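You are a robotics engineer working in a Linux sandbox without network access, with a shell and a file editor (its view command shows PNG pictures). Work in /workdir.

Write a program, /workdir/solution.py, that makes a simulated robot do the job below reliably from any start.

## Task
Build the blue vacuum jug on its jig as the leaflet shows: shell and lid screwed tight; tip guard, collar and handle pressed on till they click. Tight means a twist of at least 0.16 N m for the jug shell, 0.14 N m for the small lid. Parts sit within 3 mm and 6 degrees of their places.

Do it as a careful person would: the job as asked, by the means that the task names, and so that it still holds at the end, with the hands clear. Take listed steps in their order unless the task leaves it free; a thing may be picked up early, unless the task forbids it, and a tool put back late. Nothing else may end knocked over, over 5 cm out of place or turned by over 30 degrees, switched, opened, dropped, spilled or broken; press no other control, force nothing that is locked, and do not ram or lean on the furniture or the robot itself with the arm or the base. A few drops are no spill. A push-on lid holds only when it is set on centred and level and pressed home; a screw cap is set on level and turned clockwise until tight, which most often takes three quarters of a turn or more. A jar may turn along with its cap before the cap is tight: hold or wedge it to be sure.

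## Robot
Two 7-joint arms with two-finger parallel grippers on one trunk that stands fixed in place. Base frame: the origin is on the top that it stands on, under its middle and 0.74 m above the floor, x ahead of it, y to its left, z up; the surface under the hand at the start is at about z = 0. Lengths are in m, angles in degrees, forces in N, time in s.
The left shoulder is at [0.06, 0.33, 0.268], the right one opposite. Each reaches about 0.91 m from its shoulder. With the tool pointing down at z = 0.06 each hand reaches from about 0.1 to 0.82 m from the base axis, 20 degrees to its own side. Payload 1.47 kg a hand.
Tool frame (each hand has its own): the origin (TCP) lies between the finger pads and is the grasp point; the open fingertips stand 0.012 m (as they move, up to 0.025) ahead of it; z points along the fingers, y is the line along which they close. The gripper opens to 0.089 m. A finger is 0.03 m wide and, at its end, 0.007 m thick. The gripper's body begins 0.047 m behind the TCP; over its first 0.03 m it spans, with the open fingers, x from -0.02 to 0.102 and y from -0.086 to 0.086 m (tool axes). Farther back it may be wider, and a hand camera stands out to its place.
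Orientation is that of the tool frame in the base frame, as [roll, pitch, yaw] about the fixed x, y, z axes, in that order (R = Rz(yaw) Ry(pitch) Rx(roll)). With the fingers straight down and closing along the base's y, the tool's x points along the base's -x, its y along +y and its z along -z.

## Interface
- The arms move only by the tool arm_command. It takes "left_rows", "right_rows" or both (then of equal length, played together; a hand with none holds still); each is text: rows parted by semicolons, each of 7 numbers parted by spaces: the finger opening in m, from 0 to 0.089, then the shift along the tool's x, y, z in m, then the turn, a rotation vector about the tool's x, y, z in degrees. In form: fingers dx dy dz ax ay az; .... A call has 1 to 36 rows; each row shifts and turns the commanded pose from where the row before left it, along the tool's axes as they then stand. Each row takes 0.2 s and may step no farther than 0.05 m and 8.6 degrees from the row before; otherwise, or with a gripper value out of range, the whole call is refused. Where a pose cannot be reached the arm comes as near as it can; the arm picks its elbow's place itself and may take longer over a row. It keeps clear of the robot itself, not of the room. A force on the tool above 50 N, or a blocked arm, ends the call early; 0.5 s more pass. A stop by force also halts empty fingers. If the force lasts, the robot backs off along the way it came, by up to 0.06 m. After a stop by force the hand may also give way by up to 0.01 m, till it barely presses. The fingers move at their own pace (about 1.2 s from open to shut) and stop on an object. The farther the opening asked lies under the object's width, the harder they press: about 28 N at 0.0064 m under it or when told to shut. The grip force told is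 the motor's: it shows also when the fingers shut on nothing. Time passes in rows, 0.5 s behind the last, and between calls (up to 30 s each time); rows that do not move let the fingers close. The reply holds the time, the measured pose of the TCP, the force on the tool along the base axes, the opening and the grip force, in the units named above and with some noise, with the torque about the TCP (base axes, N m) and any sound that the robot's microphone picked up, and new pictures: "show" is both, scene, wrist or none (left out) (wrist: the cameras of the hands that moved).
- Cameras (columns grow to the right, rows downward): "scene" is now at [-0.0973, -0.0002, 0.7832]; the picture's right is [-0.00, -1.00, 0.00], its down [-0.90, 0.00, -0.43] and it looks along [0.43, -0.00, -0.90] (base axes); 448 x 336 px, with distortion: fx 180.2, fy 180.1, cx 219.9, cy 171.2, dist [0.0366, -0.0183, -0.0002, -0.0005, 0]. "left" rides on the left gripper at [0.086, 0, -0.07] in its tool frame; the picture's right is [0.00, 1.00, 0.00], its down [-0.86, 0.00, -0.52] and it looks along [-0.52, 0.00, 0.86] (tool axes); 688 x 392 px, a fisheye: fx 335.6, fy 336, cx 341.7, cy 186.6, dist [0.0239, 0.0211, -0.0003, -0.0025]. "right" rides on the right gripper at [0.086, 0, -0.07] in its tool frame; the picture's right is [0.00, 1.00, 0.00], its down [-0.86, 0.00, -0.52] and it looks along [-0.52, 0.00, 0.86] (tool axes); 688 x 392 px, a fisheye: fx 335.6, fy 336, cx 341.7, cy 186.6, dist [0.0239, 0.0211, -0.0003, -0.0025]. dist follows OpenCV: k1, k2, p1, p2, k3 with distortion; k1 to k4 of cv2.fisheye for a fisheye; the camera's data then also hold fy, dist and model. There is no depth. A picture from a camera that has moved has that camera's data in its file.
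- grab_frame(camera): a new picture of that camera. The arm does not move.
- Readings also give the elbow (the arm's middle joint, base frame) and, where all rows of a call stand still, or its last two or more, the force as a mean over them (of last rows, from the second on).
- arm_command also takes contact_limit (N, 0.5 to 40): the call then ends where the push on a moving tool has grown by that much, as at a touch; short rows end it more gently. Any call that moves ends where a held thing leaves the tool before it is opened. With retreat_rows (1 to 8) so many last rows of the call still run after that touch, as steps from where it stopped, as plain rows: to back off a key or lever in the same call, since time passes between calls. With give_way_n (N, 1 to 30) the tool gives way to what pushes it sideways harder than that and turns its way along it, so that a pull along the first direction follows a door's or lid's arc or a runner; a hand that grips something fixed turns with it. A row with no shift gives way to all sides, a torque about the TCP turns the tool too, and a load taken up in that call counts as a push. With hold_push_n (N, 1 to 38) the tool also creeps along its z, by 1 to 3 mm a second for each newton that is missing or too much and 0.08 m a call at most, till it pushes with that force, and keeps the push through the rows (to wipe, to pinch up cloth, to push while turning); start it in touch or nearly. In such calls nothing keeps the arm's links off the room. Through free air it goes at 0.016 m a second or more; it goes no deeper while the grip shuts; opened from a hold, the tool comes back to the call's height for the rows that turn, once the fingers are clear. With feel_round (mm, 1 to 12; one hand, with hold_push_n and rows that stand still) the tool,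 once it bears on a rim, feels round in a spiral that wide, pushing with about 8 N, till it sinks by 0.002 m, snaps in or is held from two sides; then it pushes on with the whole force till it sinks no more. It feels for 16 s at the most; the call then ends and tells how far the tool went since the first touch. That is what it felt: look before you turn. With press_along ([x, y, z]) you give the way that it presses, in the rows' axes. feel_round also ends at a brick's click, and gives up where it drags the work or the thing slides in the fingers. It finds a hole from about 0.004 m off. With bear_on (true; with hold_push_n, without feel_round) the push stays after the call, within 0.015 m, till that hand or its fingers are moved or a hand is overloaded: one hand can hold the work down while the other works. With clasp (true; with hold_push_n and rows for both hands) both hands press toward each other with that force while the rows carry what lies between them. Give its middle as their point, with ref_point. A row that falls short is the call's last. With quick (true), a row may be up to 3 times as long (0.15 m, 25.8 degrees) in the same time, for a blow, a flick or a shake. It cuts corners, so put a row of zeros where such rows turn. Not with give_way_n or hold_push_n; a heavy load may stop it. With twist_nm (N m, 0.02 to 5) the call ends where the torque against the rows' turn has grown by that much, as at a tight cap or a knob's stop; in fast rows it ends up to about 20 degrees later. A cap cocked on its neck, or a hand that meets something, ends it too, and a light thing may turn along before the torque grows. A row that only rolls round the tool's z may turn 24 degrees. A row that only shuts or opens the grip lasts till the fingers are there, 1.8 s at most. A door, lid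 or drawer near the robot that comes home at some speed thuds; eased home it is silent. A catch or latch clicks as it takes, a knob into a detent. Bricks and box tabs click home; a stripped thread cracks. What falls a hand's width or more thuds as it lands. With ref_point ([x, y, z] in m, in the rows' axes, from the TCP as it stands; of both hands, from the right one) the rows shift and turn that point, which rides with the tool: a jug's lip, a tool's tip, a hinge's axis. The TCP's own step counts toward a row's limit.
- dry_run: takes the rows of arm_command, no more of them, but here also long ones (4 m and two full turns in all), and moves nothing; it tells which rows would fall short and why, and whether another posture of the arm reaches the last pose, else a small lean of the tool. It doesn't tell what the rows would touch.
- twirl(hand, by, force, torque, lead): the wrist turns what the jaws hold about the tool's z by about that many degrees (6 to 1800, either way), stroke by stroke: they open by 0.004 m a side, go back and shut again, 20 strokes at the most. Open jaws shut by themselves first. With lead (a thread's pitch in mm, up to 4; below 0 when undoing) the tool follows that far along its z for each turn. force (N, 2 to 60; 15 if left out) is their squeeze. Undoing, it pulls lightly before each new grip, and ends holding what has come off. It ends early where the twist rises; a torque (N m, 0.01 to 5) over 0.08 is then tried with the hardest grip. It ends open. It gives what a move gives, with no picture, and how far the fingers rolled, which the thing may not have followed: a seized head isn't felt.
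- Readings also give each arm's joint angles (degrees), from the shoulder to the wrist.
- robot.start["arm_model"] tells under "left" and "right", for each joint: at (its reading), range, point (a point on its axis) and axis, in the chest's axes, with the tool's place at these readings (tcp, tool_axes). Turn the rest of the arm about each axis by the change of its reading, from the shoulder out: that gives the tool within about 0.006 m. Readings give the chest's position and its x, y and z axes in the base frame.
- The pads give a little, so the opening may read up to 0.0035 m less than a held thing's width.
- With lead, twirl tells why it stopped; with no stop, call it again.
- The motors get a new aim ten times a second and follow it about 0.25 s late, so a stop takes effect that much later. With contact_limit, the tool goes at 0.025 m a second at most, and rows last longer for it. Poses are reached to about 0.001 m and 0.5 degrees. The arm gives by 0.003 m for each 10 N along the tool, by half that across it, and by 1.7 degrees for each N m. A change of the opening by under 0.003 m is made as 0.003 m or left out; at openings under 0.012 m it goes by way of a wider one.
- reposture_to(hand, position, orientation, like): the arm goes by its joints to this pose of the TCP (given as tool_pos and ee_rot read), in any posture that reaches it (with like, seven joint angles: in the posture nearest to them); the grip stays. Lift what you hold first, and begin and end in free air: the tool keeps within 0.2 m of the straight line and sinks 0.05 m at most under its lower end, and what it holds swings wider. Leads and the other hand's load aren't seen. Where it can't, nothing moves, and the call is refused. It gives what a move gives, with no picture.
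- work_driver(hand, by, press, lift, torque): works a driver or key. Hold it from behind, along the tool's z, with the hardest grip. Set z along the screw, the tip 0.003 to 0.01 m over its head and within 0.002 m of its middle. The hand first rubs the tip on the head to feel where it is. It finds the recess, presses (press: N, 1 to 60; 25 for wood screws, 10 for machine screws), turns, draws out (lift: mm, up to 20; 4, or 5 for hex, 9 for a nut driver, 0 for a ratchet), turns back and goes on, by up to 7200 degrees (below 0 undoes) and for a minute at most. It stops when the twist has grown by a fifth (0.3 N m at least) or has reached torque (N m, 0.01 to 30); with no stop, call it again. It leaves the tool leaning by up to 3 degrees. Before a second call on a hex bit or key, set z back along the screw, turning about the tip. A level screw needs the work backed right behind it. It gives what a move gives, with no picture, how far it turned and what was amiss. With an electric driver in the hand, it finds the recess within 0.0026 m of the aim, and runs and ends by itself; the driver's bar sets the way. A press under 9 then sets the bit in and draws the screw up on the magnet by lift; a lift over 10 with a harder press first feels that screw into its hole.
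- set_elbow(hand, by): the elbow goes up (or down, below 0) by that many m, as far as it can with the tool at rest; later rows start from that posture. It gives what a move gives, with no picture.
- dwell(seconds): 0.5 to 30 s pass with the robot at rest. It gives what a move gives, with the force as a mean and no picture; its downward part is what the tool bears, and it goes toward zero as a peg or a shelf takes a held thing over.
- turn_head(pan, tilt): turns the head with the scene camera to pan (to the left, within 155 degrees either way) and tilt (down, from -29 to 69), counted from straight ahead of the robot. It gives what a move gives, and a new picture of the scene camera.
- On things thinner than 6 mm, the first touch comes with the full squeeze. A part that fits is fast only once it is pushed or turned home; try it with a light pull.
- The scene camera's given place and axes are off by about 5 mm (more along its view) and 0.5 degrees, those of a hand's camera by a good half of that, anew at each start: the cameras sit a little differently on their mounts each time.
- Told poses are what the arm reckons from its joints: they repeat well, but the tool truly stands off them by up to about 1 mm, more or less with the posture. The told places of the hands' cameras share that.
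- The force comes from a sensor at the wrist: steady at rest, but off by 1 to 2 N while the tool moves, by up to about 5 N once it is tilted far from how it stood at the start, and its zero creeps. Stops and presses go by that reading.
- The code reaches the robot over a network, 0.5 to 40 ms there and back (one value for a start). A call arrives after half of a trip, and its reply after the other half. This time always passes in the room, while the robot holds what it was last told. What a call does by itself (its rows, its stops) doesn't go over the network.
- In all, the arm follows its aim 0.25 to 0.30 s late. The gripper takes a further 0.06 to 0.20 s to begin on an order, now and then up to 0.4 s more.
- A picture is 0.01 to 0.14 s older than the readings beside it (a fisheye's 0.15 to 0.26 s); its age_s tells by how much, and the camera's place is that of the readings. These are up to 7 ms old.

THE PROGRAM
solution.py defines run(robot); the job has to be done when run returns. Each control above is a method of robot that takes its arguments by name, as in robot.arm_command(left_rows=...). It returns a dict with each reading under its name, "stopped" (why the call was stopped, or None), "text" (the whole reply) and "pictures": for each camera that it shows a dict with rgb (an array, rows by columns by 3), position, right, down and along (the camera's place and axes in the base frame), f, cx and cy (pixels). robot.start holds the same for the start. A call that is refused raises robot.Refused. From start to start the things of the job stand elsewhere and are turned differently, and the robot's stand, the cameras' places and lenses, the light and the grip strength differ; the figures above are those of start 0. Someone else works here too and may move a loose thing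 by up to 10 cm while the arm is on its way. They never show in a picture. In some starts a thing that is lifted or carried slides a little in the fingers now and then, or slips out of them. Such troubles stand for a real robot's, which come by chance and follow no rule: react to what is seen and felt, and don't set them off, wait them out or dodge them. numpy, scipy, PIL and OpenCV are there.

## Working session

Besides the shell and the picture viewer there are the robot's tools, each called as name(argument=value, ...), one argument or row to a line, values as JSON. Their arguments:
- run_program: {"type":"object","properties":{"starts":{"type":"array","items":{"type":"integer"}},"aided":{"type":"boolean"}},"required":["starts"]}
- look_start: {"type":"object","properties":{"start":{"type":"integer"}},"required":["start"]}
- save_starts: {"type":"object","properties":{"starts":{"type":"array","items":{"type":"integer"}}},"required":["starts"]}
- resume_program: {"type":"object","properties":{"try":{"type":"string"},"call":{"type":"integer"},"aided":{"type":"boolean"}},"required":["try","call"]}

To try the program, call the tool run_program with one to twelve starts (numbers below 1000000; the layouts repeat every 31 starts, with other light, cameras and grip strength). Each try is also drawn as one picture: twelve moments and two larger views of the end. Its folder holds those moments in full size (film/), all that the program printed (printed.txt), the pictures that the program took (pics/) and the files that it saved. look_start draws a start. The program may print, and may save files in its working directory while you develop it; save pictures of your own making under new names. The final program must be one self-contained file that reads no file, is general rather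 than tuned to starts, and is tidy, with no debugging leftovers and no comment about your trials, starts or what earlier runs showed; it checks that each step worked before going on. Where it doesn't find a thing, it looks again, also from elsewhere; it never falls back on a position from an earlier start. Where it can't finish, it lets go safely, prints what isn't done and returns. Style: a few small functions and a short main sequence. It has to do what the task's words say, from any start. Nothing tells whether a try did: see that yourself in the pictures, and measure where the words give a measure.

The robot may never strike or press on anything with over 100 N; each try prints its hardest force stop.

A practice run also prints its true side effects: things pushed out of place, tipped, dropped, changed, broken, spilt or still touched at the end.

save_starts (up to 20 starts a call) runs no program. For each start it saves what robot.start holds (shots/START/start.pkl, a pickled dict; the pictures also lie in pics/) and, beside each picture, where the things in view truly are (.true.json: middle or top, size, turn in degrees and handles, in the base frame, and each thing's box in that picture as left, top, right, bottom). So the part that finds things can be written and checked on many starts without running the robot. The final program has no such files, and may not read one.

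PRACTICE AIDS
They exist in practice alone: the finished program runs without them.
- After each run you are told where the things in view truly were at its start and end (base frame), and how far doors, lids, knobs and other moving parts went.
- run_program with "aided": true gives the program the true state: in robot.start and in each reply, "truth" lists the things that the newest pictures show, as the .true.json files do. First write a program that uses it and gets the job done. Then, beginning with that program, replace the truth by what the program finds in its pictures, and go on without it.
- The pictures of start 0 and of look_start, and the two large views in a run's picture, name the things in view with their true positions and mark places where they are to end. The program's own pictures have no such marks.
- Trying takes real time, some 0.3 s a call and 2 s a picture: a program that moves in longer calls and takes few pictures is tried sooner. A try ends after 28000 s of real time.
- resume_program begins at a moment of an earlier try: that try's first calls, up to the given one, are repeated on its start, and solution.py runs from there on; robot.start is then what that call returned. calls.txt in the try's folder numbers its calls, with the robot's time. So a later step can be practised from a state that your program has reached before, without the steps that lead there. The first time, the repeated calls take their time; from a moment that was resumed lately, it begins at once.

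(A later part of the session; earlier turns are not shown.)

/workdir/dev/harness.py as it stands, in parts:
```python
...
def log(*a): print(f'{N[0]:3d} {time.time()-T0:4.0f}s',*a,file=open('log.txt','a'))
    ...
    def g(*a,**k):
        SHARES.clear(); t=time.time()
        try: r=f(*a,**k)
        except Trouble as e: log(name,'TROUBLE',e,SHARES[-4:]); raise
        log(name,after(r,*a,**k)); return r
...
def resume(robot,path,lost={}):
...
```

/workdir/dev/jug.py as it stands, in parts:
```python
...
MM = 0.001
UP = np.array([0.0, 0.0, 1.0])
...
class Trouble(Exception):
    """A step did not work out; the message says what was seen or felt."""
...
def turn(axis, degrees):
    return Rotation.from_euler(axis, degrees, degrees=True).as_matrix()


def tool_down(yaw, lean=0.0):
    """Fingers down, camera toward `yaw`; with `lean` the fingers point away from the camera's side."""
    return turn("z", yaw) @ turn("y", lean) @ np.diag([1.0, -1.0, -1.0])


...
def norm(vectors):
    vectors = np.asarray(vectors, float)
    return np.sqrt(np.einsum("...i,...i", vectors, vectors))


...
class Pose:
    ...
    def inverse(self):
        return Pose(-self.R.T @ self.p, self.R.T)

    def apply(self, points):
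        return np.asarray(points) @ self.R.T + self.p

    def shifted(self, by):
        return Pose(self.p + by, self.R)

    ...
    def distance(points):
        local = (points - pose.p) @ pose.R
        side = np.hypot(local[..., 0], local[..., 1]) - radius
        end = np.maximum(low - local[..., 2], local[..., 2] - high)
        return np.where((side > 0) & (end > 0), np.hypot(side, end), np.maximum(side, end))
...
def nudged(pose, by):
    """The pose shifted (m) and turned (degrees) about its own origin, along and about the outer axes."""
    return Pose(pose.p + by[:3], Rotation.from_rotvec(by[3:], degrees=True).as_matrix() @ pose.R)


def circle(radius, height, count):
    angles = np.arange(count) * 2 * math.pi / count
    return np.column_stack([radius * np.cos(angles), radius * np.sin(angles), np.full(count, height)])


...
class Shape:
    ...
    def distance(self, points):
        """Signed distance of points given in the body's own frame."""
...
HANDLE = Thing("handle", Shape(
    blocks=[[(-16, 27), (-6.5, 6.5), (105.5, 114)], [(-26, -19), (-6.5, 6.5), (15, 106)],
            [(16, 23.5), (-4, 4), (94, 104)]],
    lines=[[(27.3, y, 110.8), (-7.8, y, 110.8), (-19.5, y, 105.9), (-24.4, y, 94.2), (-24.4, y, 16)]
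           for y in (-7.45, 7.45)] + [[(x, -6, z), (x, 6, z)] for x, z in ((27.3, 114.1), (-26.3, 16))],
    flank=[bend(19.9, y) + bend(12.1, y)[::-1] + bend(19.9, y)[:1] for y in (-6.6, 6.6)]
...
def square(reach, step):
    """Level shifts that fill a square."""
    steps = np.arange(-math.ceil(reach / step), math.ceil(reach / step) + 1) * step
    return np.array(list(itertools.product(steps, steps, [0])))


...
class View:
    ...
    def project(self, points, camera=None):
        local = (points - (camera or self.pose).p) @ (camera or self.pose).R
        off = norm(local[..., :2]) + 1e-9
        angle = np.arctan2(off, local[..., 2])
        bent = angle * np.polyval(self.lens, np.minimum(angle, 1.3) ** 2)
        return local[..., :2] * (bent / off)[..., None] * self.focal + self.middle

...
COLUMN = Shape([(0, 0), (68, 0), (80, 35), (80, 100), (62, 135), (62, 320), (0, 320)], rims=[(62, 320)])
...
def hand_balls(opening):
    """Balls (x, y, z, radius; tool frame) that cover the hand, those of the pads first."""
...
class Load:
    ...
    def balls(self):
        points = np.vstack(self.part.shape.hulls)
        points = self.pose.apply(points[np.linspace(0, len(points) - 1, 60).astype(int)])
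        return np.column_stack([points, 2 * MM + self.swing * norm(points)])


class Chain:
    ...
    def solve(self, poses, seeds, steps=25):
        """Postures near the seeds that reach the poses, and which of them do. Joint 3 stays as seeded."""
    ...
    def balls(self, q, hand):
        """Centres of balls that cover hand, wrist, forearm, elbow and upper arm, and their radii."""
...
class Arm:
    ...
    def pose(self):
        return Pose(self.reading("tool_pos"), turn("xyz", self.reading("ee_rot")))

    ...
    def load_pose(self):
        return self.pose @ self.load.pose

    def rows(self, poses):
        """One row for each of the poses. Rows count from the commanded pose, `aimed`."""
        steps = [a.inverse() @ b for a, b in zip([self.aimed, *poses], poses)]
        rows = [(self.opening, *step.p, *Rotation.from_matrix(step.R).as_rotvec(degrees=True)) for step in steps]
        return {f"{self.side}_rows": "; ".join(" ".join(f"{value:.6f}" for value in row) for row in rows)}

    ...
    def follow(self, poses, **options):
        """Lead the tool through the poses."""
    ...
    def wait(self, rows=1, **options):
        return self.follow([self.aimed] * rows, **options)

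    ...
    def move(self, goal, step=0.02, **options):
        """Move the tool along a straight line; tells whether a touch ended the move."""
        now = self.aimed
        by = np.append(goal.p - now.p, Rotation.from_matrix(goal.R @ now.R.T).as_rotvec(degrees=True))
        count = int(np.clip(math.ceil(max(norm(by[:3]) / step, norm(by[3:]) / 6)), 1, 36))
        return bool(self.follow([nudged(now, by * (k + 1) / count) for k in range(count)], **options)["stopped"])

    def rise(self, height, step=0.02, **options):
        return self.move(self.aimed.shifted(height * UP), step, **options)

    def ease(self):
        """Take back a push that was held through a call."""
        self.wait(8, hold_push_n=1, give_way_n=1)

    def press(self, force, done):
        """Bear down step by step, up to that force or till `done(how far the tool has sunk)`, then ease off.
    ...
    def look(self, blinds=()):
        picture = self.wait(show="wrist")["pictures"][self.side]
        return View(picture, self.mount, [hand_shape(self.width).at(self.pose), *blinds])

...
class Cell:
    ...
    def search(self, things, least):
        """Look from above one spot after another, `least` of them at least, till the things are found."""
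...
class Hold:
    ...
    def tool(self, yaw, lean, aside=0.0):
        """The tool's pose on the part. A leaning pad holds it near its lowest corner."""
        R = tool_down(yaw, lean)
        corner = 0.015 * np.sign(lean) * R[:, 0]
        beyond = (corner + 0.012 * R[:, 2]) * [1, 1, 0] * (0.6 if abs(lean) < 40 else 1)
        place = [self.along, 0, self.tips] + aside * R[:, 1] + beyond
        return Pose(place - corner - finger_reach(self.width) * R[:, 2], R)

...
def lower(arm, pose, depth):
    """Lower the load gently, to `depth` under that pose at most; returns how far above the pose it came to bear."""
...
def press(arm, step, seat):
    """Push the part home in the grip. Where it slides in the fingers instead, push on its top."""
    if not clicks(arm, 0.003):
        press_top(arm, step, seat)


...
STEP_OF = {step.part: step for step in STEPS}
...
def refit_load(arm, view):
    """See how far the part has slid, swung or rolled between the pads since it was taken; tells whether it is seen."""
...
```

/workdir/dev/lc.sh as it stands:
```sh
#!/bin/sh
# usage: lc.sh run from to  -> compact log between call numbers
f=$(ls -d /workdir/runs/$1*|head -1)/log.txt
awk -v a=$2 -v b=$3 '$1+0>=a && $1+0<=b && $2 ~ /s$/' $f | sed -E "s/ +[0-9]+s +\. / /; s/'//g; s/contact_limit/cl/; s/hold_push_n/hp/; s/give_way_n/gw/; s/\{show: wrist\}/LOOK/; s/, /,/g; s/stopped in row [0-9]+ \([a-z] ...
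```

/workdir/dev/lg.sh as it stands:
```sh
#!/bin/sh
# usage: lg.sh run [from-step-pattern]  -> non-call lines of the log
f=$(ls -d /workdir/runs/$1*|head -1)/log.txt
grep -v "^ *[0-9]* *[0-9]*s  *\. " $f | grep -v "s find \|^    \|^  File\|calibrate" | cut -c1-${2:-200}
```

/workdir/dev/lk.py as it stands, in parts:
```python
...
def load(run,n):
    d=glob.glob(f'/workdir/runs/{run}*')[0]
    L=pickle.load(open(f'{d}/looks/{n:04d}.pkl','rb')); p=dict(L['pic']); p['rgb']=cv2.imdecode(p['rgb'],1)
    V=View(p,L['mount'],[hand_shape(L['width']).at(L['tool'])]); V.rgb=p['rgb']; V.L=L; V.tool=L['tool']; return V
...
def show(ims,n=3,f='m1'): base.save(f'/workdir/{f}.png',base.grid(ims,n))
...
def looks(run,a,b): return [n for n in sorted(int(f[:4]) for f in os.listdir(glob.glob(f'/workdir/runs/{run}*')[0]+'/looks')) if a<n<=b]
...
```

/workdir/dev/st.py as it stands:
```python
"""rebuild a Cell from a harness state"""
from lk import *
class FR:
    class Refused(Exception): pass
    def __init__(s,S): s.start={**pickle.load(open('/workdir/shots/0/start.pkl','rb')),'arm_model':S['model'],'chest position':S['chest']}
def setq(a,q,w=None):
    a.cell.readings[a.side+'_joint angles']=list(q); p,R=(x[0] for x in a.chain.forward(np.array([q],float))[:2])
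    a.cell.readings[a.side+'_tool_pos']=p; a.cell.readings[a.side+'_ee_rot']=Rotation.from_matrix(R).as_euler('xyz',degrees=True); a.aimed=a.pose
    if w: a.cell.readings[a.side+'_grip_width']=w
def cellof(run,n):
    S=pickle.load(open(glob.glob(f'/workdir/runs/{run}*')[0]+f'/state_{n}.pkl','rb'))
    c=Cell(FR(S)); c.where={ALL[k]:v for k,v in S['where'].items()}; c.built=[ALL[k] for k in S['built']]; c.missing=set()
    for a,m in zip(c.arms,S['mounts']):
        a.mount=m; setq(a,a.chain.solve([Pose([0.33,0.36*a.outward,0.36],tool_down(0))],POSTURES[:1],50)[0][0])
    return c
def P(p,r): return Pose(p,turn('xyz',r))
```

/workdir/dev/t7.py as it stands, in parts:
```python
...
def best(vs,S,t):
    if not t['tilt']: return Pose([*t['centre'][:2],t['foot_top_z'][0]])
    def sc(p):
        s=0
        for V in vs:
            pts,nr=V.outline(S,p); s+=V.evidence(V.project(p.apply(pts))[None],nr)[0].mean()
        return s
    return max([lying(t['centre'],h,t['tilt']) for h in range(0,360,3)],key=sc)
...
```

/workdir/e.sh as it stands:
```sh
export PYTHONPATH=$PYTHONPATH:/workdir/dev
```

```bash
cd /workdir; . ./e.sh; sh dev/lg.sh 069_start300 150 | awk '/STEP handle/{p=1} /STEP strainer/{p=0} p' | awk '/ lower /{printf "%s:%s ",$1,$4; next} {print}'; n=$(grep "line_up" runs/069_start300/log.txt | tail -4 | head -1 | awk '{print $1}'); sh dev/lc.sh 069_start300 $n $((n+26)) 130
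```

```text
430 1376s === STEP handle
430 1378s take handle left lean 0 rest 0 0 cost 0.0 [ 53.  25.   0.  90.  -0.  65. -37.]
434 1386s close_look handle [0.04, 0.99] [ 414.4 -151.9    0. ] t0.0 y89.5 | err [-0.6 -0.9  0.5] truth t0 y90.0
438 1391s close_look handle [0.98, 0.98] [ 414.3 -151.8    0. ] t0.0 y89.5 | err [-0.7 -0.8  0.5] truth t0 y90.0
450 1419s refit handle [0.26, 0.52, 0.65] moved [ 0.8  0.1 -1. ] [-0.   0.9  0. ] | err [-0.1  0.7  1.7] truth t0 y-90.0
450 1419s line_up [0.99] [279.8 166.4  68. ] t0.0 y-90.3 shift [-0.2 -1.7  0. ]
453:10.6 457:11.3 461:11.6 465:9.6 469:11.6 473:11.7 477:9.7 481:11.6 485:10.4 489:11.7 493:12.1 497:9.8 501:11.6 505:11.8 509:11.5 513:12.0 517:9.8 521:12.1 525:11.2 529:11.9 533:11.2 533 1695s PRINT handle: it stays 10 mm too high
540 1710s refit handle [0.74, 0.74, 1.0] moved [-2.2 -0.   0.9] [ 0.  -2.3 -0. ] | err [-0.8 -0.9 -0.4] truth t2 y90.0
543:-0.1 548 1723s take handle left lean 0 rest 0 0 cost 0.0 [ 53.  25.   0.  90.  -0.  65. -37.]
552 1730s close_look handle [0.72, 1.0] [ 414.9 -151.7    0. ] t0.0 y89.6 | err [-0.1 -0.7 -0.5] truth t0 y90.0
556 1735s close_look handle [0.72, 0.98] [ 414.5 -151.6    0. ] t0.0 y89.6 | err [-0.5 -0.6 -0.5] truth t0 y90.0
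568 1761s refit handle [0.39, 0.65, 0.7] moved [-0.2  0.2 -0.2] [-0. -0.  0.] | err [-0.4 -0.9  0.8] truth t0 y-90.0
568 1761s line_up [0.96] [279.8 166.4  68. ] t0.0 y-90.3 shift [-0.3 -1.7  0. ]
571:9.5 575:9.8 579:10.0 582:1.0 596 1842s inspect handle True [0.7] [-0.1 -0.5 -0.4] t0.6 y0.6 | err [ 0.1 -0.9  0.1] truth t0 y-89.0
450 arm l 1 LOOK 767.6 [0.2794,0.158,0.2265] [179.7,0.0,89.8] q126.2 F [0.2,-0.4,-0.1] M [0.06,0.04,0.04] w 0.0148 16.1 
450 1419s refit handle [0.26,0.52,0.65] moved [ 0.8 0.1 -1. ] [-0. 0.9 0. ] | err [-0.1 0.7 1.7] truth t0 y-90.0
450 1419s line_up [0.99] [279.8 166.4 68. ] t0.0 y-90.3 shift [-0.2 -1.7 0. ]
451 arm l 1 769.0 [0.2794,0.1566,0.2179] [-179.9,0.7,89.8] q125.8 F [-0.1,-0.5,-0.4] M [0.1,-0.02,0.02] w 0.0148 16.8 
452 arm l 8 {cl: 4} 770.6 [0.2797,0.1563,0.208] [-179.9,0.6,89.8] q125.7 F [-0.2,-0.6,0.2] M [0.11,-0.01,0.03] w 0.0148 17.0 ["TOU
453 arm l 4 {cl: 4} 771.7 [0.28,0.1562,0.208] [-179.9,0.6,89.8] q125.6 F [0.0,-0.6,0.4] M [0.11,0.0,0.03] w 0.0148 17.3 ["TOUCH
453 1429s lower 10.6
454 arm l 1 772.4 [0.2795,0.1567,0.2175] [-179.9,0.7,89.8] q125.6 F [0.0,-0.6,-0.6] M [0.1,-0.01,0.03] w 0.0148 17.0 
455 arm l 1 773.2 [0.2784,0.1563,0.2173] [-179.9,0.6,89.8] q125.7 F [0.1,-0.5,-0.6] M [0.09,0.01,0.02] w 0.0148 16.9 
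456 arm l 7 {cl: 4} 774.7 [0.279,0.1559,0.2091] [179.9,0.9,89.8] q125.4 F [-0.2,-0.7,0.0] M [0.08,-0.04,0.03] w 0.0148 16.8 ["TOUC
457 arm l 5 {cl: 4} 775.8 [0.2791,0.1563,0.2087] [180.0,0.8,89.8] q125.3 F [0.0,-0.5,-0.5] M [0.09,-0.02,0.02] w 0.0148 16.9 ["TOU
457 1438s lower 11.3
458 arm l 1 776.6 [0.2788,0.1564,0.2176] [179.9,0.9,89.8] q125.3 F [0.0,-0.8,-0.6] M [0.12,-0.01,0.02] w 0.0148 16.9 
459 arm l 1 777.4 [0.279,0.1555,0.2178] [179.9,0.9,89.7] q125.3 F [-0.1,-0.5,-0.7] M [0.07,-0.03,0.03] w 0.0148 17.1 
460 arm l 8 {cl: 4} 778.9 [0.28,0.1552,0.209] [179.9,0.9,89.8] q125.2 F [-0.2,-0.4,0.2] M [0.1,-0.02,0.02] w 0.0148 17.4 ["TOUCH
461 arm l 5 {cl: 4} 780.0 [0.2802,0.155,0.209] [180.0,0.9,89.8] q125.1 F [-0.2,-0.3,0.2] M [0.1,-0.03,0.03] w 0.0148 16.7 ["TOUCH
461 1450s lower 11.6
462 arm l 1 780.8 [0.2797,0.1553,0.2173] [180.0,0.8,89.8] q125.1 F [0.0,-0.7,-0.8] M [0.11,-0.01,0.03] w 0.0148 17.3 
463 arm l 1 781.5 [0.279,0.1575,0.217] [180.0,0.9,89.8] q124.9 F [0.1,-0.7,-0.5] M [0.1,0.0,0.02] w 0.0148 16.5 
464 arm l 7 {cl: 4} 783.2 [0.2799,0.1577,0.2069] [180.0,0.8,89.8] q124.7 F [-0.6,0.2,0.4] M [0.14,-0.02,0.03] w 0.0148 16.8 ["TOUC
465 arm l 4 {cl: 4} 784.3 [0.2801,0.1576,0.207] [180.0,0.8,89.7] q124.6 F [-0.9,-0.3,0.7] M [0.15,0.01,0.02] w 0.0148 16.5 ["TOUCH
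465 1463s lower 9.6
466 arm l 1 785.1 [0.2796,0.1577,0.2171] [180.0,0.9,89.8] q124.6 F [0.0,-0.6,-0.5] M [0.11,0.0,0.03] w 0.0148 17.1 
467 arm l 1 785.9 [0.2799,0.1565,0.2171] [179.9,0.9,89.8] q124.7 F [-0.1,-0.5,-0.7] M [0.09,-0.01,0.03] w 0.0148 16.7 
468 arm l 7 {cl: 4} 787.4 [0.2809,0.1555,0.209] [179.9,0.9,89.8] q124.6 F [-0.4,-0.6,0.1] M [0.11,-0.04,0.03] w 0.0148 16.4 ["TOUC
469 arm l 5 {cl: 4} 788.5 [0.2813,0.1555,0.209] [180.0,0.9,89.8] q124.5 F [-0.5,-0.9,0.1] M [0.11,-0.06,0.02] w 0.0148 17.0 ["TOUC
469 1474s lower 11.6
470 arm l 1 789.3 [0.2805,0.1561,0.2175] [180.0,0.8,89.8] q124.5 F [-0.2,-0.8,-0.6] M [0.12,-0.03,0.03] w 0.0148 17.2 
471 arm l 1 790.0 [0.2785,0.1555,0.2171] [179.9,0.8,89.7] q124.7 F [-0.2,-0.6,-0.5] M [0.1,-0.04,0.02] w 0.0148 17.3 
472 arm l 7 {cl: 4} 791.6 [0.2795,0.1544,0.2091] [179.9,0.9,89.8] q124.6 F [0.0,-0.4,0.4] M [0.1,0.0,0.03] w 0.0148 16.7 ["TOUCH
473 arm l 5 {cl: 4} 792.7 [0.2788,0.1551,0.2091] [179.8,1.0,89.8] q124.5 F [-0.4,-0.8,0.4] M [0.16,-0.02,0.02] w 0.0148 17.1 ["TOU
473 1486s lower 11.7
474 arm l 1 793.5 [0.2787,0.1552,0.2171] [179.8,1.0,89.8] q124.5 F [-0.1,-0.7,-0.7] M [0.1,-0.01,0.03] w 0.0148 16.5 
475 arm l 1 794.2 [0.279,0.1575,0.2171] [179.8,1.0,89.8] q124.2 F [-0.1,-0.8,-0.4] M [0.13,-0.03,0.03] w 0.0148 17.1 
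476 arm l 7 {cl: 4} 796.0 [0.279,0.1575,0.2068] [179.8,1.0,89.8] q124.0 F [-0.3,0.0,-0.1] M [0.14,-0.02,0.03] w 0.0148 16.8 ["TOUC
```

```bash
cd /workdir; . ./e.sh; cat > solution.py <<'E'
import sys; sys.path.insert(0,'/workdir/dev')
import harness
from harness import *
import jug
def sweep(c):
    out=[]; arm=c.arms[0]; rng=np.random.default_rng(0); base=arm.shoulder*[1,1,0]
    for k in range(260):
        az=rng.uniform(-70,40); u=turn('z',az)@[1,0,0]; lean=rng.choice([0,20,35,-20,-35,-50,50,70]); yaw=az+rng.choice([0,0,180,180,45,-45,90,-90,135,-135]); z=rng.choice([0.02,0.08,0.14])
        R=tool_down(yaw,lean); far=Pose(base+0.28*u+z*UP,R); a=arm.aimed
        by=np.append(far.p-a.p,Rotation.from_matrix(far.R@a.R.T).as_rotvec(degrees=True))
        poses=[nudged(a,by*t) for t in (.25,.5,.75,1)]+[far.shifted(-0.007*i*u) for i in range(1,31)]
        try: t=c.robot.dry_run(**arm.rows(poses))['text']
        except Exception as e: t='EXC'+str(e)
        out.append((az,lean,yaw,z,poses,t))
    pickle.dump((out,arm.joints),open('sweep.pkl','wb'))
def test(arm,step,seat):
    above=arm.aimed; c=arm.cell
    for off in [(0,0),(0,-1),(2,0),(-2,0),(0,3),(-2,-1),(2,2),(0,-3),(3,0),(1,1)]:
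        arm.rise(above.p[2]-arm.aimed.p[2]); arm.move(above.shifted([off[0]*MM,off[1]*MM,0]))
        h=jug.lower(arm,seat,MM); p0=arm.pose.p
        if h>0.0045:
            r=arm.wait(2,hold_push_n=6,feel_round=4); arm.ease()
        log('RESULT',off,round(h*1000,1),((arm.pose.p-p0)*1000).round(1),round((arm.load_pose.p[2]-seat.p[2])*1000,1),((arm.pose.p-above.p)*1000).round(1),c.heard)
        if 'snap' in c.heard: break
        arm.rise(above.p[2]-arm.aimed.p[2],step=0.004); jug.refit_load(arm,arm.look())
    raise SystemError('done')
STEP_OF[HANDLE].actions=(test,)
_w=jug.work_on
def w(c,s): sweep(c); _w(c,s)
jug.work_on=w
def run(robot): harness.resume(robot,'/workdir/runs/069_start300/state_430.pkl')
E
grep -n "^43[0-2]\|^429\|^428" runs/069_start300/calls.txt | cut -c1-120; grep -c . runs/069_start300/calls.txt; grep "^43[0-1] \|^429 " runs/069_start300/log.txt | cut -c1-110; grep -c dry_run runs/069_start300/calls.txt
```

```text
428:428 722.1 s arm_command
429:429 722.9 s arm_command
430:430 723.7 s arm_command
431:431 724.5 s arm_command
432:432 725.2 s arm_command
692
429 1375s    . rep r 1  735.1 [0.4, -0.1442, 0.3236] [178.9, -0.1, 35.0] q7 -6.3 F [0.1, 0.1, -0.2] M [-0.02, 
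430 1376s    . rep r 1  736.6 [0.3294, -0.3593, 0.3601] [-179.7, -0.1, 0.0] q7 -6.2 F [0.2, 0.3, -0.3] M [-0.0
430 1376s === STEP handle
430 1378s take handle left lean 0 rest 0 0 cost 0.0 [ 53.  25.   0.  90.  -0.  65. -37.]
431 1380s    . arm l 2  740.1 [0.3302, 0.3596, 0.3598] [179.8, 0.2, 0.0] q7 -6.3 F [-0.1, -0.7, -0.1] M [0.12,
14
```

```bash
cd /workdir; cat > dev/cn.sh <<'E'
#!/bin/sh
# usage: cn.sh run N -> number in calls.txt of the harness's call N
d=$(ls -d /workdir/runs/$1*|head -1)
t=$(grep -E "^ *$2 +[0-9]+s +\. " $d/log.txt | head -1 | sed -E 's/\{[^}]*\}//' | awk '{for(i=7;i<=NF;i++) if($i ~ /^[0-9]+\.[0-9]$/){print $i; exit}}')
grep -B1 -A1 " $t s " $d/calls.txt
E
sh dev/cn.sh 069_start300 430; head -3 runs/069_start300/calls.txt
```

```text
439 735.1 s reposture_to
440 736.6 s reposture_to
441 740.1 s arm_command
1 1.6 s arm_command
2 2.8 s arm_command
3 4.9 s reposture_to
```

resume_program(
  try="069_start300",
  call=440,
  aided=true,
)

```text
start 300: the program ran to its end; ended at 1029 s after 363 calls; force stops 0; side effects: asm handle is still touched; picture: runs/070_start300/film.png
truly, at the start (base frame, m): small base cap middle [0.252, 0.292, 0.01], turned 51.0 degrees; rubber cushion middle [0.431, 0.109, 0.006], turned -125.0 degrees; glass liner middle [0.405, 0.38, 0.072], turned -90.0 degrees; neck gasket middle [0.239, 0.398, 0.006], turned 20.0 degrees; trim ring middle [0.091, -0.187, 0.002], turned -130.0 degrees; short strainer middle [0.255, -0.007, 0.021], turned -92.0 degrees; tip guard middle [0.35, 0.249, 0.006], turned -159.0 degrees; jug shell middle [0.439, 0.576, 0.043], turned 76.0 degrees; spout collar middle [0.372, -0.27, 0.018], turned -164.0 degrees; jug handle middle [0.415, -0.151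, 0.064], turned 90.0 degrees; small lid middle [0.14, 0.106, 0.016], turned -95.0 degrees; leaflet middle [0.584, 0.11, 0.133], turned -90.0 degrees
truly, at the end (base frame, m): small base cap middle [0.28, 0.11, 0.022], turned -146.0 degrees; glass liner middle [0.28, 0.11, 0.094], turned -146.0 degrees; neck gasket middle [0.28, 0.11, 0.159], turned 25.0 degrees; trim ring middle [0.28, 0.11, 0.146], turned -122.0 degrees; short strainer middle [0.255, -0.007, 0.021], turned -92.0 degrees; jug shell middle [0.28, 0.11, 0.092], turned 159.0 degrees; spout collar middle [0.28, 0.111, 0.167], turned -81.0 degrees; jug handle middle [0.284, 0.157, 0.151], turned -80.0 degrees; small lid middle [0.14, 0.106, 0.016], turned -95.0 degrees; leaflet middle [0.584, 0.11, 0.133], turned -90.0 degrees
EXC SystemError('done')
```

```bash
cd /workdir; . ./e.sh; grep "RESULT\|refit\|line_up" runs/070_start300/log.txt | cut -c1-170; grep feel_round runs/070_start300/log.txt | sed -E 's/.*(F \[.*)/\1/' | cut -c1-330
```

```text
450 1098s refit handle [0.25, 0.38, 0.54] moved [ 1.1 -0.1 -2.2] [-0.   1.1  0. ] | err [-1.1  1.3  3.1] truth t1 y-90.0
450 1098s line_up [0.97] [279.7 166.6  68. ] t0.0 y-90.3 shift [-0.4 -1.6  0. ]
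458 1196s RESULT (0, 0) 13.1 [-3.3 -3.4  0. ] 13.1 [-2.9 -3.2 -5.9] 
460 1203s refit handle [0.25, 0.33, 0.54] moved [-4.   0.1  1.9] [-0.  -4.3  0. ] | err [-0.7 -1.4  0.6] truth t3 y-90.0
466 1280s RESULT (0, -1) 10.6 [-3.8  0.8 -0.3] 10.3 [-3.6 -0.1 -7.1] 
468 1283s refit handle [0.25, 0.54, 0.71] moved [ 1.2  0.2 -1.1] [-0.   1.3  0. ] | err [0.  0.1 1.5] truth t4 y-88.0
474 1367s RESULT (2, 0) 11.2 [-1.2  3.5 -1.3] 9.9 [ 1.   3.6 -8.5] 
476 1372s refit handle [0.29, 0.5, 0.54] moved [-0.   0.3 -0.4] [-0. -0.  0.] | err [0.7 2.  1.5] truth t5 y-87.0
482 1454s RESULT (-2, 0) 11.1 [-4.5  1.3 -1.5] 9.7 [-6.4  1.5 -9.1] 
484 1458s refit handle [0.25, 0.33, 0.46] moved [-3.9  0.1  1.1] [ 0.  -4.2  0. ] | err [ 0.7 -1.2  1. ] truth t5 y-86.0
490 1549s RESULT (0, 3) 9.1 [ 0.3  4.2 -0.1] 9.0 [ 0.3  7.5 -9. ] 
492 1553s refit handle [0.54, 0.5, 0.67] moved [ 1.3  0.  -0.5] [0.  1.4 0. ] | err [0.2 0.3 1.1] truth t5 y-86.0
498 1651s RESULT (-2, -1) 10.5 [-0.1  4.9 -1.2] 9.3 [-1.   3.  -9.1] 
500 1655s refit handle [0.62, 0.58, 0.54] moved [0. 0. 0.] [0. 0. 0.] | err [0.7 0.  0.6] truth t6 y-85.0
506 1748s RESULT (2, 2) 9.3 [1.4 0.4 0. ] 9.3 [ 4.2  2.8 -9.1] 
508 1752s refit handle [0.38, 0.5, 0.46] moved [-0.  -0.3 -0.3] [ 0. -0. -0.] | err [-0.1  0.5  1.4] truth t6 y-83.0
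514 1830s RESULT (0, -3) 11.2 [-2.9  1.7 -1.3] 9.9 [-2.  -2.  -8.7] 
516 1838s refit handle [0.33, 0.42, 0.5] moved [ 0.   0.  -0.6] [ 0.  0. -0.] | err [0.5 1.2 1.3] truth t7 y-82.0
522 1927s RESULT (3, 0) 9.9 [ 0.6  4.7 -1.8] 8.2 [  3.6   5.  -11.1] 
524 1932s refit handle [0.21, 0.21, 0.33] moved [0. 0. 0.] [0. 0. 0.] | err [0.3 3.3 1.1] truth t10 y-81.0
530 2017s RESULT (1, 1) 8.1 [ 2.6  1.6 -2.6] 5.4 [  4.6   1.8 -13.8] 
532 2022s refit handle [0.25, 0.25, 0.43] moved [-12.7  -0.   -0.6] [ -0.  -13.8   0. ] | err [ 1.3 -4.6  0.3] truth t14 y-80.0
F [-0.9, 1.8, 5.1] M [0.16, -0.04, 0.03] w 0.0148 17.3 ['the left tool went since the first touch: [-0.0031, -0.0038, 0.0005]']
F [2.2, 0.1, 5.2] M [0.08, -0.02, 0.06] w 0.0148 17.0 ['the left tool went since the first touch: [-0.0033, 0.0003, 0.0002]']
F [1.4, -0.8, 5.0] M [0.0, -0.1, 0.04] w 0.0148 16.7 ['the left tool went since the first touch: [-0.0018, 0.0028, 0.0002]']
F [1.8, -0.3, 5.0] M [0.04, -0.04, 0.05] w 0.0148 17.0 ['the left tool went since the first touch: [-0.0043, 0.0009, 0.0007]']
F [0.4, -1.3, 5.3] M [0.04, -0.07, 0.02] w 0.0148 17.3 ['the left tool went since the first touch: [0.0002, 0.0031, -0.0001]']
F [-1.9, -1.1, 7.1] M [-0.02, -0.01, -0.01] w 0.0151 16.6 ['the left tool went since the first touch: [0.0008, 0.0039, -0.0005]']
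F [-0.7, 2.8, 7.2] M [0.16, 0.03, 0.0] w 0.0148 16.5 ['the left tool went since the first touch: [0.0024, -0.0001, -0.0001]']
F [0.9, 2.3, 6.3] M [0.04, 0.01, 0.02] w 0.0151 17.0 ['the left tool went since the first touch: [-0.0027, -0.0002, -0.0003]']
F [-0.6, -1.5, 5.4] M [0.0, 0.03, 0.02] w 0.0151 17.2 ['the left tool went since the first touch: [0.0007, 0.0037, -0.0015]']
F [1.4, -0.7, 4.1] M [0.0, -0.03, 0.05] w 0.0151 16.8 ['the left tool went since the first touch: [0.0033, 0.0013, -0.0019]']
```

```bash
cd /workdir; . ./e.sh; cat > /tmp/d8.py <<'E'
from lk import *
def crop(V,pt,size,n=450,g=1.4):
    m=V.project(np.array(pt)); s=n/(size*V.focal[0]/norm(np.array(pt)-V.pose.p))
    im=cv2.warpAffine(V.rgb,np.array([[s,0,n/2-s*m[0]],[0,s,n/2-s*m[1]]]),(n,n),flags=cv2.INTER_CUBIC); return (255*(im/255.)**(1/g)).astype(np.uint8)
r='069_start300'; print(looks(r,400,600))
ims=[crop(load(r,450),[.28,.15,.18],.12),crop(load(r,596),[.28,.146,.175],.08)]
# collar in hand with the socket toward the camera, and lying handle
for run in sorted(glob.glob('/workdir/runs/069*')):
    run=os.path.basename(run)
    for n in looks(run,0,2000):
        L=pickle.load(open(f'/workdir/runs/{run}/looks/{n:04d}.pkl','rb'))
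        if L['load'] and L['load'][0]=='collar' and L['by']=='take':
            V=load(run,n); p=V.tool@L['load'][1]
            if p.inverse().apply(V.pose.p)[0]<-0.07 and len(ims)<4: ims.append(crop(V,p.apply([-.036,0,.022]),.04)); print(run,n)
h=pickle.load(open('/tmp/h1076.pkl','rb')); best=[]
for n in looks('064_start220',1040,1076):
    V=load('064_start220',n); best.append((norm(V.pose.p-h.apply([.02,0,.1])),n))
for d,n in sorted(best)[:2]: ims.append(crop(load('064_start220',n),h.apply([.015,0,.103]),.05)); print(d,n)
show(ims)
E
python /tmp/d8.py
```

```text
[403, 410, 428, 434, 438, 441, 450, 540, 552, 556, 559, 568, 596]
069_start300 403
069_start305 456
0.2107542531180892 1074
0.22726254611190314 1066
```

View /workdir/m1.png

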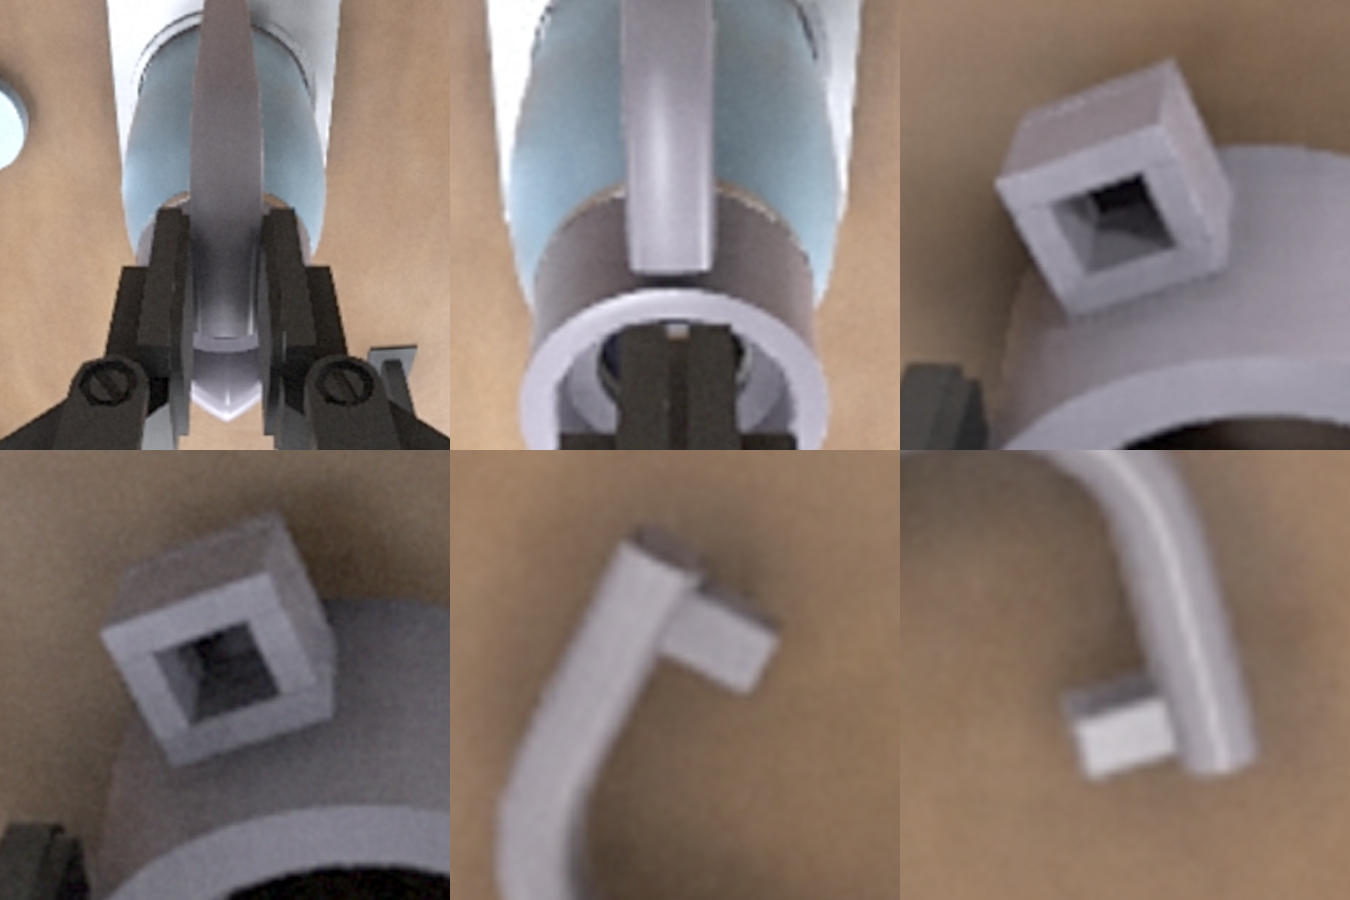

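```bash
cd /workdir; . ./e.sh; cat > /tmp/d9.py <<'E'
import glob,re,numpy as np
from scipy.spatial.transform import Rotation
for f in sorted(glob.glob('/workdir/runs/06*/log.txt')):
    L=open(f).read().split('\n'); on=False; tries=[]; last=None; sets=[]
    for l in L:
        if '=== STEP' in l: on='handle' in l
        if not on: continue
        m=re.search(r'\. arm \w \d+ .*?\d+\.\d (\[[^\]]*\]) (\[[^\]]*\]) q7 \S+ F (\[[^\]]*\])',l)
        if m: last=[np.array(eval(g)) for g in m.groups()]
        if 'line_up' in l: tries=[]; sets.append(tries); sh=l.split('shift')[-1]
        if 'PRINT' in l: tries=[]
        if re.search(r's lower ',l):
            R=Rotation.from_euler('xyz',last[1],degrees=True).as_matrix(); tries.append((last[0]+R@[0,0,0.03],float(l.split()[-1]),last[2],last[1][2]))
    for t in sets:
        if len(t)>1 and t[-1][1]<4.5:
            print(f.split('/')[-2],'yaw',t[0][3],' '.join(f'({(p-t[-1][0])[0]*1000:.1f},{(p-t[-1][0])[1]*1000:.1f}):{h-t[-1][1]:.1f}' for p,h,F,_ in t[:-1]))
E
python /tmp/d9.py; python - <<'E'
import pickle,sys,re,collections
sys.path.insert(0,'/workdir/dev')
import jug
out,q=pickle.load(open('/workdir/runs/070_start300/sweep.pkl','rb'))
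print(collections.Counter(re.sub(r'[-0-9.]+','#',re.sub(r'row [0-9, ]+','row',o[5]))[:150] for o in out).most_common(12))
E
```

```text
062_start133 yaw 89.9 (0.2,1.2):9.5 (-0.7,1.3):9.3
062_start164 yaw 89.6 (-0.2,1.6):9.2 (-1.3,1.6):9.2
062_start176 yaw 89.9 (1.7,2.1):9.2 (0.4,2.5):9.2 (1.3,1.7):9.2 (1.5,3.2):9.2 (2.7,2.4):9.1 (0.0,1.4):8.9 (0.5,3.3):9.0 (2.6,1.3):9.1 (2.3,3.1):9.3 (-0.3,2.2):9.1 (1.5,0.3):9.1 (1.9,4.3):9.1 (3.5,2.2):9.1 (-0.3,1.2):9.2 (-0.8,3.6):9.2
062_start181 yaw 89.9 (0.5,-0.7):8.7 (-1.4,-1.2):9.4 (0.3,-1.9):10.9
069_start300 yaw 89.7 (0.2,-0.4):8.5 (-0.3,-0.7):8.8 (0.7,-1.5):9.0
069_start302 yaw 90.0 (0.6,-0.4):8.2 (-0.4,-1.1):9.3 (0.7,-1.4):9.2
069_start307 yaw 89.7 (0.6,-0.4):8.0
[("left hand would fall short: row(row: the arm would meet the robot's body; short by # m and # degrees; no clear posture reaches the last pose from here", 201), ('left hand would fall short: row(row: joint # at its end (# is at the shoulder); short by # m and # degrees; no clear posture reaches the last pose fro', 32), ('left hand would fall short: row(row: joint #, # at its end (# is at the shoulder); short by # m and # degrees; no clear posture reaches the last pose ', 27)]
```

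```bash
cd /workdir; . ./e.sh; cat > solution.py <<'E'
import sys; sys.path.insert(0,'/workdir/dev')
import harness
from harness import *
import jug
LIMIT[0]=30
def A(arm): arm.press(12,lambda sunk: sunk>0.004)
def B(arm): arm.wait(8,hold_push_n=6,give_way_n=1); arm.ease()
def C(arm):
    c=arm.aimed; arm.follow([c.shifted(a) for a in [*circle(MM,0,6),*circle(MM,0,6),np.zeros(3)]],hold_push_n=3); arm.ease()
V=[A,B,C]
def test(arm,step,seat):
    above=arm.aimed; c=arm.cell; var=V.pop(0); hs=[]
    def at(off):
        arm.rise(above.p[2]-arm.aimed.p[2],step=0.006); arm.move(above.shifted(off)); return jug.lower(arm,seat,MM)
    offs=sorted(square(0.002,MM),key=norm)[:13]
    for off in offs:
        hs.append(at(off))
        if hs[-1]<0.0045: break
    mid=offs[np.argmin(hs)]; log('RESULT',var.__name__,'search',np.round(hs,4)*1000,mid)
    for off in offs:
        h=at(mid+off); p0=arm.pose.p
        if h>0.0045: var(arm)
        log('RESULT',(off[:2]*1000).round(),round(h*1000,1),'->',round((arm.load_pose.p[2]-seat.p[2])*1000,1),((p0-above.p)*1000).round(1)[:2],((arm.pose.p-p0)*1000).round(1)[:2],c.heard)
    arm.rise(above.p[2]+0.008-arm.aimed.p[2],step=0.004); jug.refit_load(arm,arm.look())
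    if not V: raise SystemError('done')
    raise Trouble(f'next {len(V)}')
STEP_OF[HANDLE].actions=(test,)
def run(robot): harness.resume(robot,'/workdir/runs/069_start300/state_430.pkl')
E
cat > /tmp/d10.py <<'E'
from st import *
import re
out,q0=pickle.load(open('/workdir/runs/070_start300/sweep.pkl','rb'))
c=cellof('069_start300',430); a=c.arms[0]; base=a.shoulder*[1,1,0]
D=[]
for az,lean,yaw,z,poses,t in out:
    k=int(re.search(r'row (\d+)',t).group(1))-1; why=re.search(r'\(row \d+: ([^;]*)',t).group(1)
    if k<4 or 'body' not in why: continue
    q=np.array([q0]); ok=True
    for p in poses[:k+1]:
        prev=q; q,g=a.chain.solve([p],q,steps=30)
    short=float(re.search(r'short by ([0-9.]+) m',t).group(1))
    cen,rad=a.chain.balls(q,hand_balls(0.0148)); col=COLUMN.distance(cen[0]-base)-rad
    D.append((lean,round(yaw-az),z,norm((poses[k].p-base)[:2]),short,q[0],col,g[0],poses[k]))
pickle.dump(D,open('/tmp/D.pkl','wb'))
for d in sorted(D,key=lambda d:(d[1],d[0],d[2]))[::3]:
    col=d[6]; print(d[0],d[1],d[2],'r',round(d[3],3),d[4],d[5].round()[[1,3,4,5]],'hand',round(col[:-12].min()*1000),col[:-12].argmin(),'wrist',(col[-12:-5]*1000).round(),'' if d[7] else 'X')
E
python /tmp/d10.py
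```

```text
-50 -135 0.02 r 0.112 0.004 [  6. 162.  16.  62.] hand 10 16 wrist [102. 147. 177. 107.  90.  95. 140.] X
-50 -135 0.14 r 0.112 0.008 [-21. 159.  12.  90.] hand 19 15 wrist [116. 148. 177. 111.  87. 112. 153.] 
-20 -135 0.14 r 0.119 0.005 [-61. 174.   9.  85.] hand 3 32 wrist [ 57.  73.  98.  31.  44.  76. 116.] 
0 -135 0.14 r 0.119 0.007 [-95. 182.  -0.  92.] hand -2 32 wrist [11. 21. 48.  5.  2. 20. 87.] X
70 -135 0.02 r 0.175 0.009 [ 20. 171. -63.  65.] hand -12 29 wrist [  3.  21.  44.  36.  51.  67. 114.] 
-50 -90 0.08 r 0.133 0.009 [-19. 172.  29.  73.] hand 11 25 wrist [ 78. 103. 128.  56.  31.  64. 125.] 
-50 -90 0.14 r 0.126 0.01 [-35. 170.  25.  90.] hand 16 27 wrist [ 73.  99. 124.  54.  42.  83. 139.] 
-35 -90 0.08 r 0.14 0.006 [-41. 179.  27.  69.] hand 18 25 wrist [ 62.  78.  94.  10.  -0.  57. 116.] 
-20 -90 0.02 r 0.161 0.004 [-31. 185.  34.  36.] hand 26 27 wrist [ 63.  69.  75. -11. -33.  33. 105.] X
20 -90 0.08 r 0.133 0.01 [-69. 187. -18.  73.] hand 12 25 wrist [ 37.  44.  51. -39. -16.  21.  81.] X
35 -90 0.02 r 0.154 0.006 [-16. 178. -41.  47.] hand 21 26 wrist [ 73.  89. 104.  28.   6.  41. 110.] 
50 -90 0.02 r 0.133 0.006 [ -0. 170. -37.  58.] hand 5 26 wrist [ 65. 102. 128.  63.  49.  61. 124.] 
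70 -90 0.08 r 0.133 0.004 [  7. 160. -29.  81.] hand 12 25 wrist [ 89. 130. 166. 116.  98. 102. 140.] 
-50 -45 0.14 r 0.245 0.007 [-55. 183.  59.  63.] hand 75 29 wrist [ 70.  65.  66. -16.  -5.  45.  96.] X
-35 -45 0.02 r 0.224 0.004 [-18. 180.  94.  30.] hand 51 29 wrist [ 61.  54.  51.  14.  -8.  34. 106.] X
0 -45 0.14 r 0.119 0.006 [-95. 182.  -0.  92.] hand 6 26 wrist [11. 21. 48.  5.  2. 20. 87.] X
20 -45 0.14 r 0.112 0.005 [-63. 174.  -9.  87.] hand 17 9 wrist [ 51.  66.  91.  27.  42.  71. 114.] 
35 -45 0.14 r 0.112 0.007 [-41. 167. -11.  87.] hand 18 9 wrist [ 85. 109. 135.  65.  60.  97. 144.] 
50 -45 0.08 r 0.119 0.01 [ -8. 161. -14.  76.] hand 11 9 wrist [122. 154. 184. 112.  86. 102. 148.] 
50 -45 0.14 r 0.112 0.004 [-21. 159. -13.  90.] hand 19 9 wrist [116. 148. 177. 111.  87. 112. 153.] 
70 -45 0.08 r 0.119 0.007 [ 14. 148. -14.  87.] hand 11 9 wrist [140. 186. 226. 176. 152. 148. 158.] 
-20 0 0.02 r 0.21 0.005 [-20. 195.   0. -16.] hand 33 30 wrist [ 44.  29.  15. -70. -76.   4.  83.] X
0 0 0.02 r 0.175 0.006 [-35. 188.  -0.  26.] hand 32 30 wrist [ 67.  67.  67. -25. -43.  28.  99.] X
0 0 0.14 r 0.126 0.005 [-91. 182.  -0.  89.] hand -2 30 wrist [18. 27. 53.  5.  6. 23. 87.] X
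20 0 0.08 r 0.091 0.006 [-59. 183.  -0.  76.] hand -10 0 wrist [ 41.  57.  70. -16.   1.  45.  95.] X
20 0 0.14 r 0.077 0.009 [-71. 176.  -0.  95.] hand -15 30 wrist [ 27.  45.  72.  21.  36.  57. 108.] 
35 0 0.02 r 0.077 0.007 [-16. 177.  -0.  54.] hand -16 1 wrist [ 65.  92. 115.  32.   9.  44. 112.] 
35 0 0.08 r 0.091 0.004 [-30. 172.  -0.  73.] hand -13 0 wrist [ 80. 106. 129.  46.  28.  70. 132.] 
35 0 0.14 r 0.077 0.01 [-45. 169.  -0.  91.] hand -11 0 wrist [ 66.  92. 119.  53.  52.  92. 136.] 
50 0 0.08 r 0.098 0.004 [ -8. 161.  -0.  77.] hand -9 0 wrist [120. 154. 185. 114.  87. 103. 149.] 
70 0 0.08 r 0.091 0.009 [ 14. 149.   0.  87.] hand -16 0 wrist [132. 181. 222. 173. 149. 145. 157.] 
70 0 0.08 r 0.091 0.007 [ 14. 149.   0.  87.] hand -16 0 wrist [132. 181. 222. 173. 149. 145. 157.] 
70 0 0.14 r 0.077 0.007 [ -0. 152.  -0.  98.] hand -12 0 wrist [128. 171. 208. 159. 130. 124. 175.] 
-35 45 0.08 r 0.245 0.006 [-41. 184. -61.  35.] hand 88 23 wrist [ 81.  72.  67.  -7. -20.  43. 107.] X
-20 45 0.14 r 0.147 0.004 [-106.  187.  -20.   95.] hand 7 23 wrist [  6.   5.  28. -15. -28.   7.  83.] X
20 45 0.02 r 0.105 0.01 [-38. 187.  12.  49.] hand -6 20 wrist [ 44.  58.  69. -20. -36.  32. 101.] X
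20 45 0.14 r 0.112 0.004 [-63. 174.   9.  87.] hand 17 0 wrist [ 51.  66.  91.  27.  42.  71. 114.] 
50 45 0.08 r 0.119 0.008 [ -8. 161.  14.  76.] hand 11 0 wrist [122. 154. 184. 112.  86. 102. 148.] 
50 45 0.14 r 0.112 0.007 [-21. 159.  12.  90.] hand 19 0 wrist [116. 148. 177. 111.  87. 112. 153.] 
70 45 0.14 r 0.112 0.006 [  2. 150.  13.  98.] hand 18 6 wrist [143. 184. 220. 170. 141. 132. 175.] 
-50 90 0.08 r 0.126 0.006 [-20. 172. -28.  74.] hand 4 19 wrist [ 73.  99. 124.  52.  27.  62. 124.] 
-35 90 0.08 r 0.14 0.005 [-41. 179. -27.  69.] hand 18 19 wrist [ 62.  78.  94.  10.  -0.  57. 116.] 
-20 90 0.08 r 0.14 0.008 [-65. 186. -19.  70.] hand 18 19 wrist [ 44.  50.  57. -34. -13.  28.  85.] X
-20 90 0.14 r 0.14 0.007 [-72. 178. -17.  84.] hand 23 21 wrist [ 44.  53.  73.   9.  27.  50. 103.] 
20 90 0.02 r 0.154 0.006 [-33. 187.  32.  38.] hand 19 20 wrist [ 57.  62.  69. -18. -39.  31. 103.] X
35 90 0.02 r 0.147 0.01 [-17. 179.  40.  48.] hand 14 20 wrist [ 67.  84.  99.  22.  -0.  39. 109.] 
35 90 0.14 r 0.14 0.004 [-53. 174.  24.  86.] hand 25 20 wrist [ 62.  78.  98.  28.  36.  77. 119.] 
50 90 0.08 r 0.133 0.01 [-19. 172.  29.  73.] hand 11 19 wrist [ 78. 103. 128.  56.  31.  64. 125.] 
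70 90 0.08 r 0.133 0.007 [  7. 160.  29.  81.] hand 12 19 wrist [ 89. 130. 166. 116.  98. 102. 140.] 
-50 135 0.14 r 0.112 0.006 [-21. 159. -13.  90.] hand 19 6 wrist [116. 148. 177. 111.  87. 112. 153.] 
-20 135 0.14 r 0.112 0.007 [-63. 174.  -9.  87.] hand -3 32 wrist [ 51.  66.  91.  27.  42.  71. 114.] 
0 135 0.02 r 0.182 0.007 [-31. 187.  -0.  25.] hand 31 32 wrist [ 74.  74.  74. -18. -40.  30. 102.] X
20 135 0.08 r 0.224 0.005 [-51. 186.  28.  37.] hand 65 32 wrist [ 79.  71.  65. -22. -19.  37.  93.] X
35 135 0.08 r 0.245 0.007 [-41. 184.  61.  35.] hand 78 32 wrist [ 81.  72.  67.  -7. -20.  43. 107.] X
50 135 0.14 r 0.252 0.005 [-52. 182.  60.  61.] hand 82 23 wrist [ 76.  70.  71. -10.  -3.  49. 101.] X
70 135 0.14 r 0.161 0.006 [-34. 182.  40.  94.] hand -4 23 wrist [ 15.  36.  62.   4. -17.  44. 112.] X
-50 180 0.08 r 0.098 0.004 [ -8. 160.  -0.  77.] hand -9 6 wrist [120. 154. 185. 114.  87. 103. 149.] X
-50 180 0.14 r 0.084 0.005 [-22. 160.  -0.  92.] hand -4 6 wrist [106. 140. 171. 106.  84. 109. 153.] X
-35 180 0.02 r 0.112 0.005 [ -9. 170.  -0.  54.] hand -3 32 wrist [100. 127. 150.  67.  44.  64. 125.] X
-35 180 0.08 r 0.098 0.005 [-28. 171.  -0.  72.] hand -14 32 wrist [ 87. 113. 136.  53.  34.  73. 134.] X
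-35 180 0.14 r 0.112 0.007 [-35. 163.  -0.  87.] hand 0 32 wrist [101. 127. 154.  86.  75. 103. 153.] X
-20 180 0.08 r 0.133 0.007 [-41. 176.  -0.  65.] hand -8 32 wrist [ 83.  98. 112.  24.  17.  68. 125.] X
0 180 0.02 r 0.203 0.004 [-24. 182.  -0.  22.] hand 11 32 wrist [ 95.  95.  95.   3. -20.  34. 108.] X
0 180 0.14 r 0.161 0.007 [-73. 179.  -0.  75.] hand -13 32 wrist [ 53.  59.  78.   9.  26.  47. 101.] X
20 180 0.02 r 0.21 0.005 [-20. 195.   0. -16.] hand -4 32 wrist [ 44.  29.  15. -70. -76.   4.  83.] X
```

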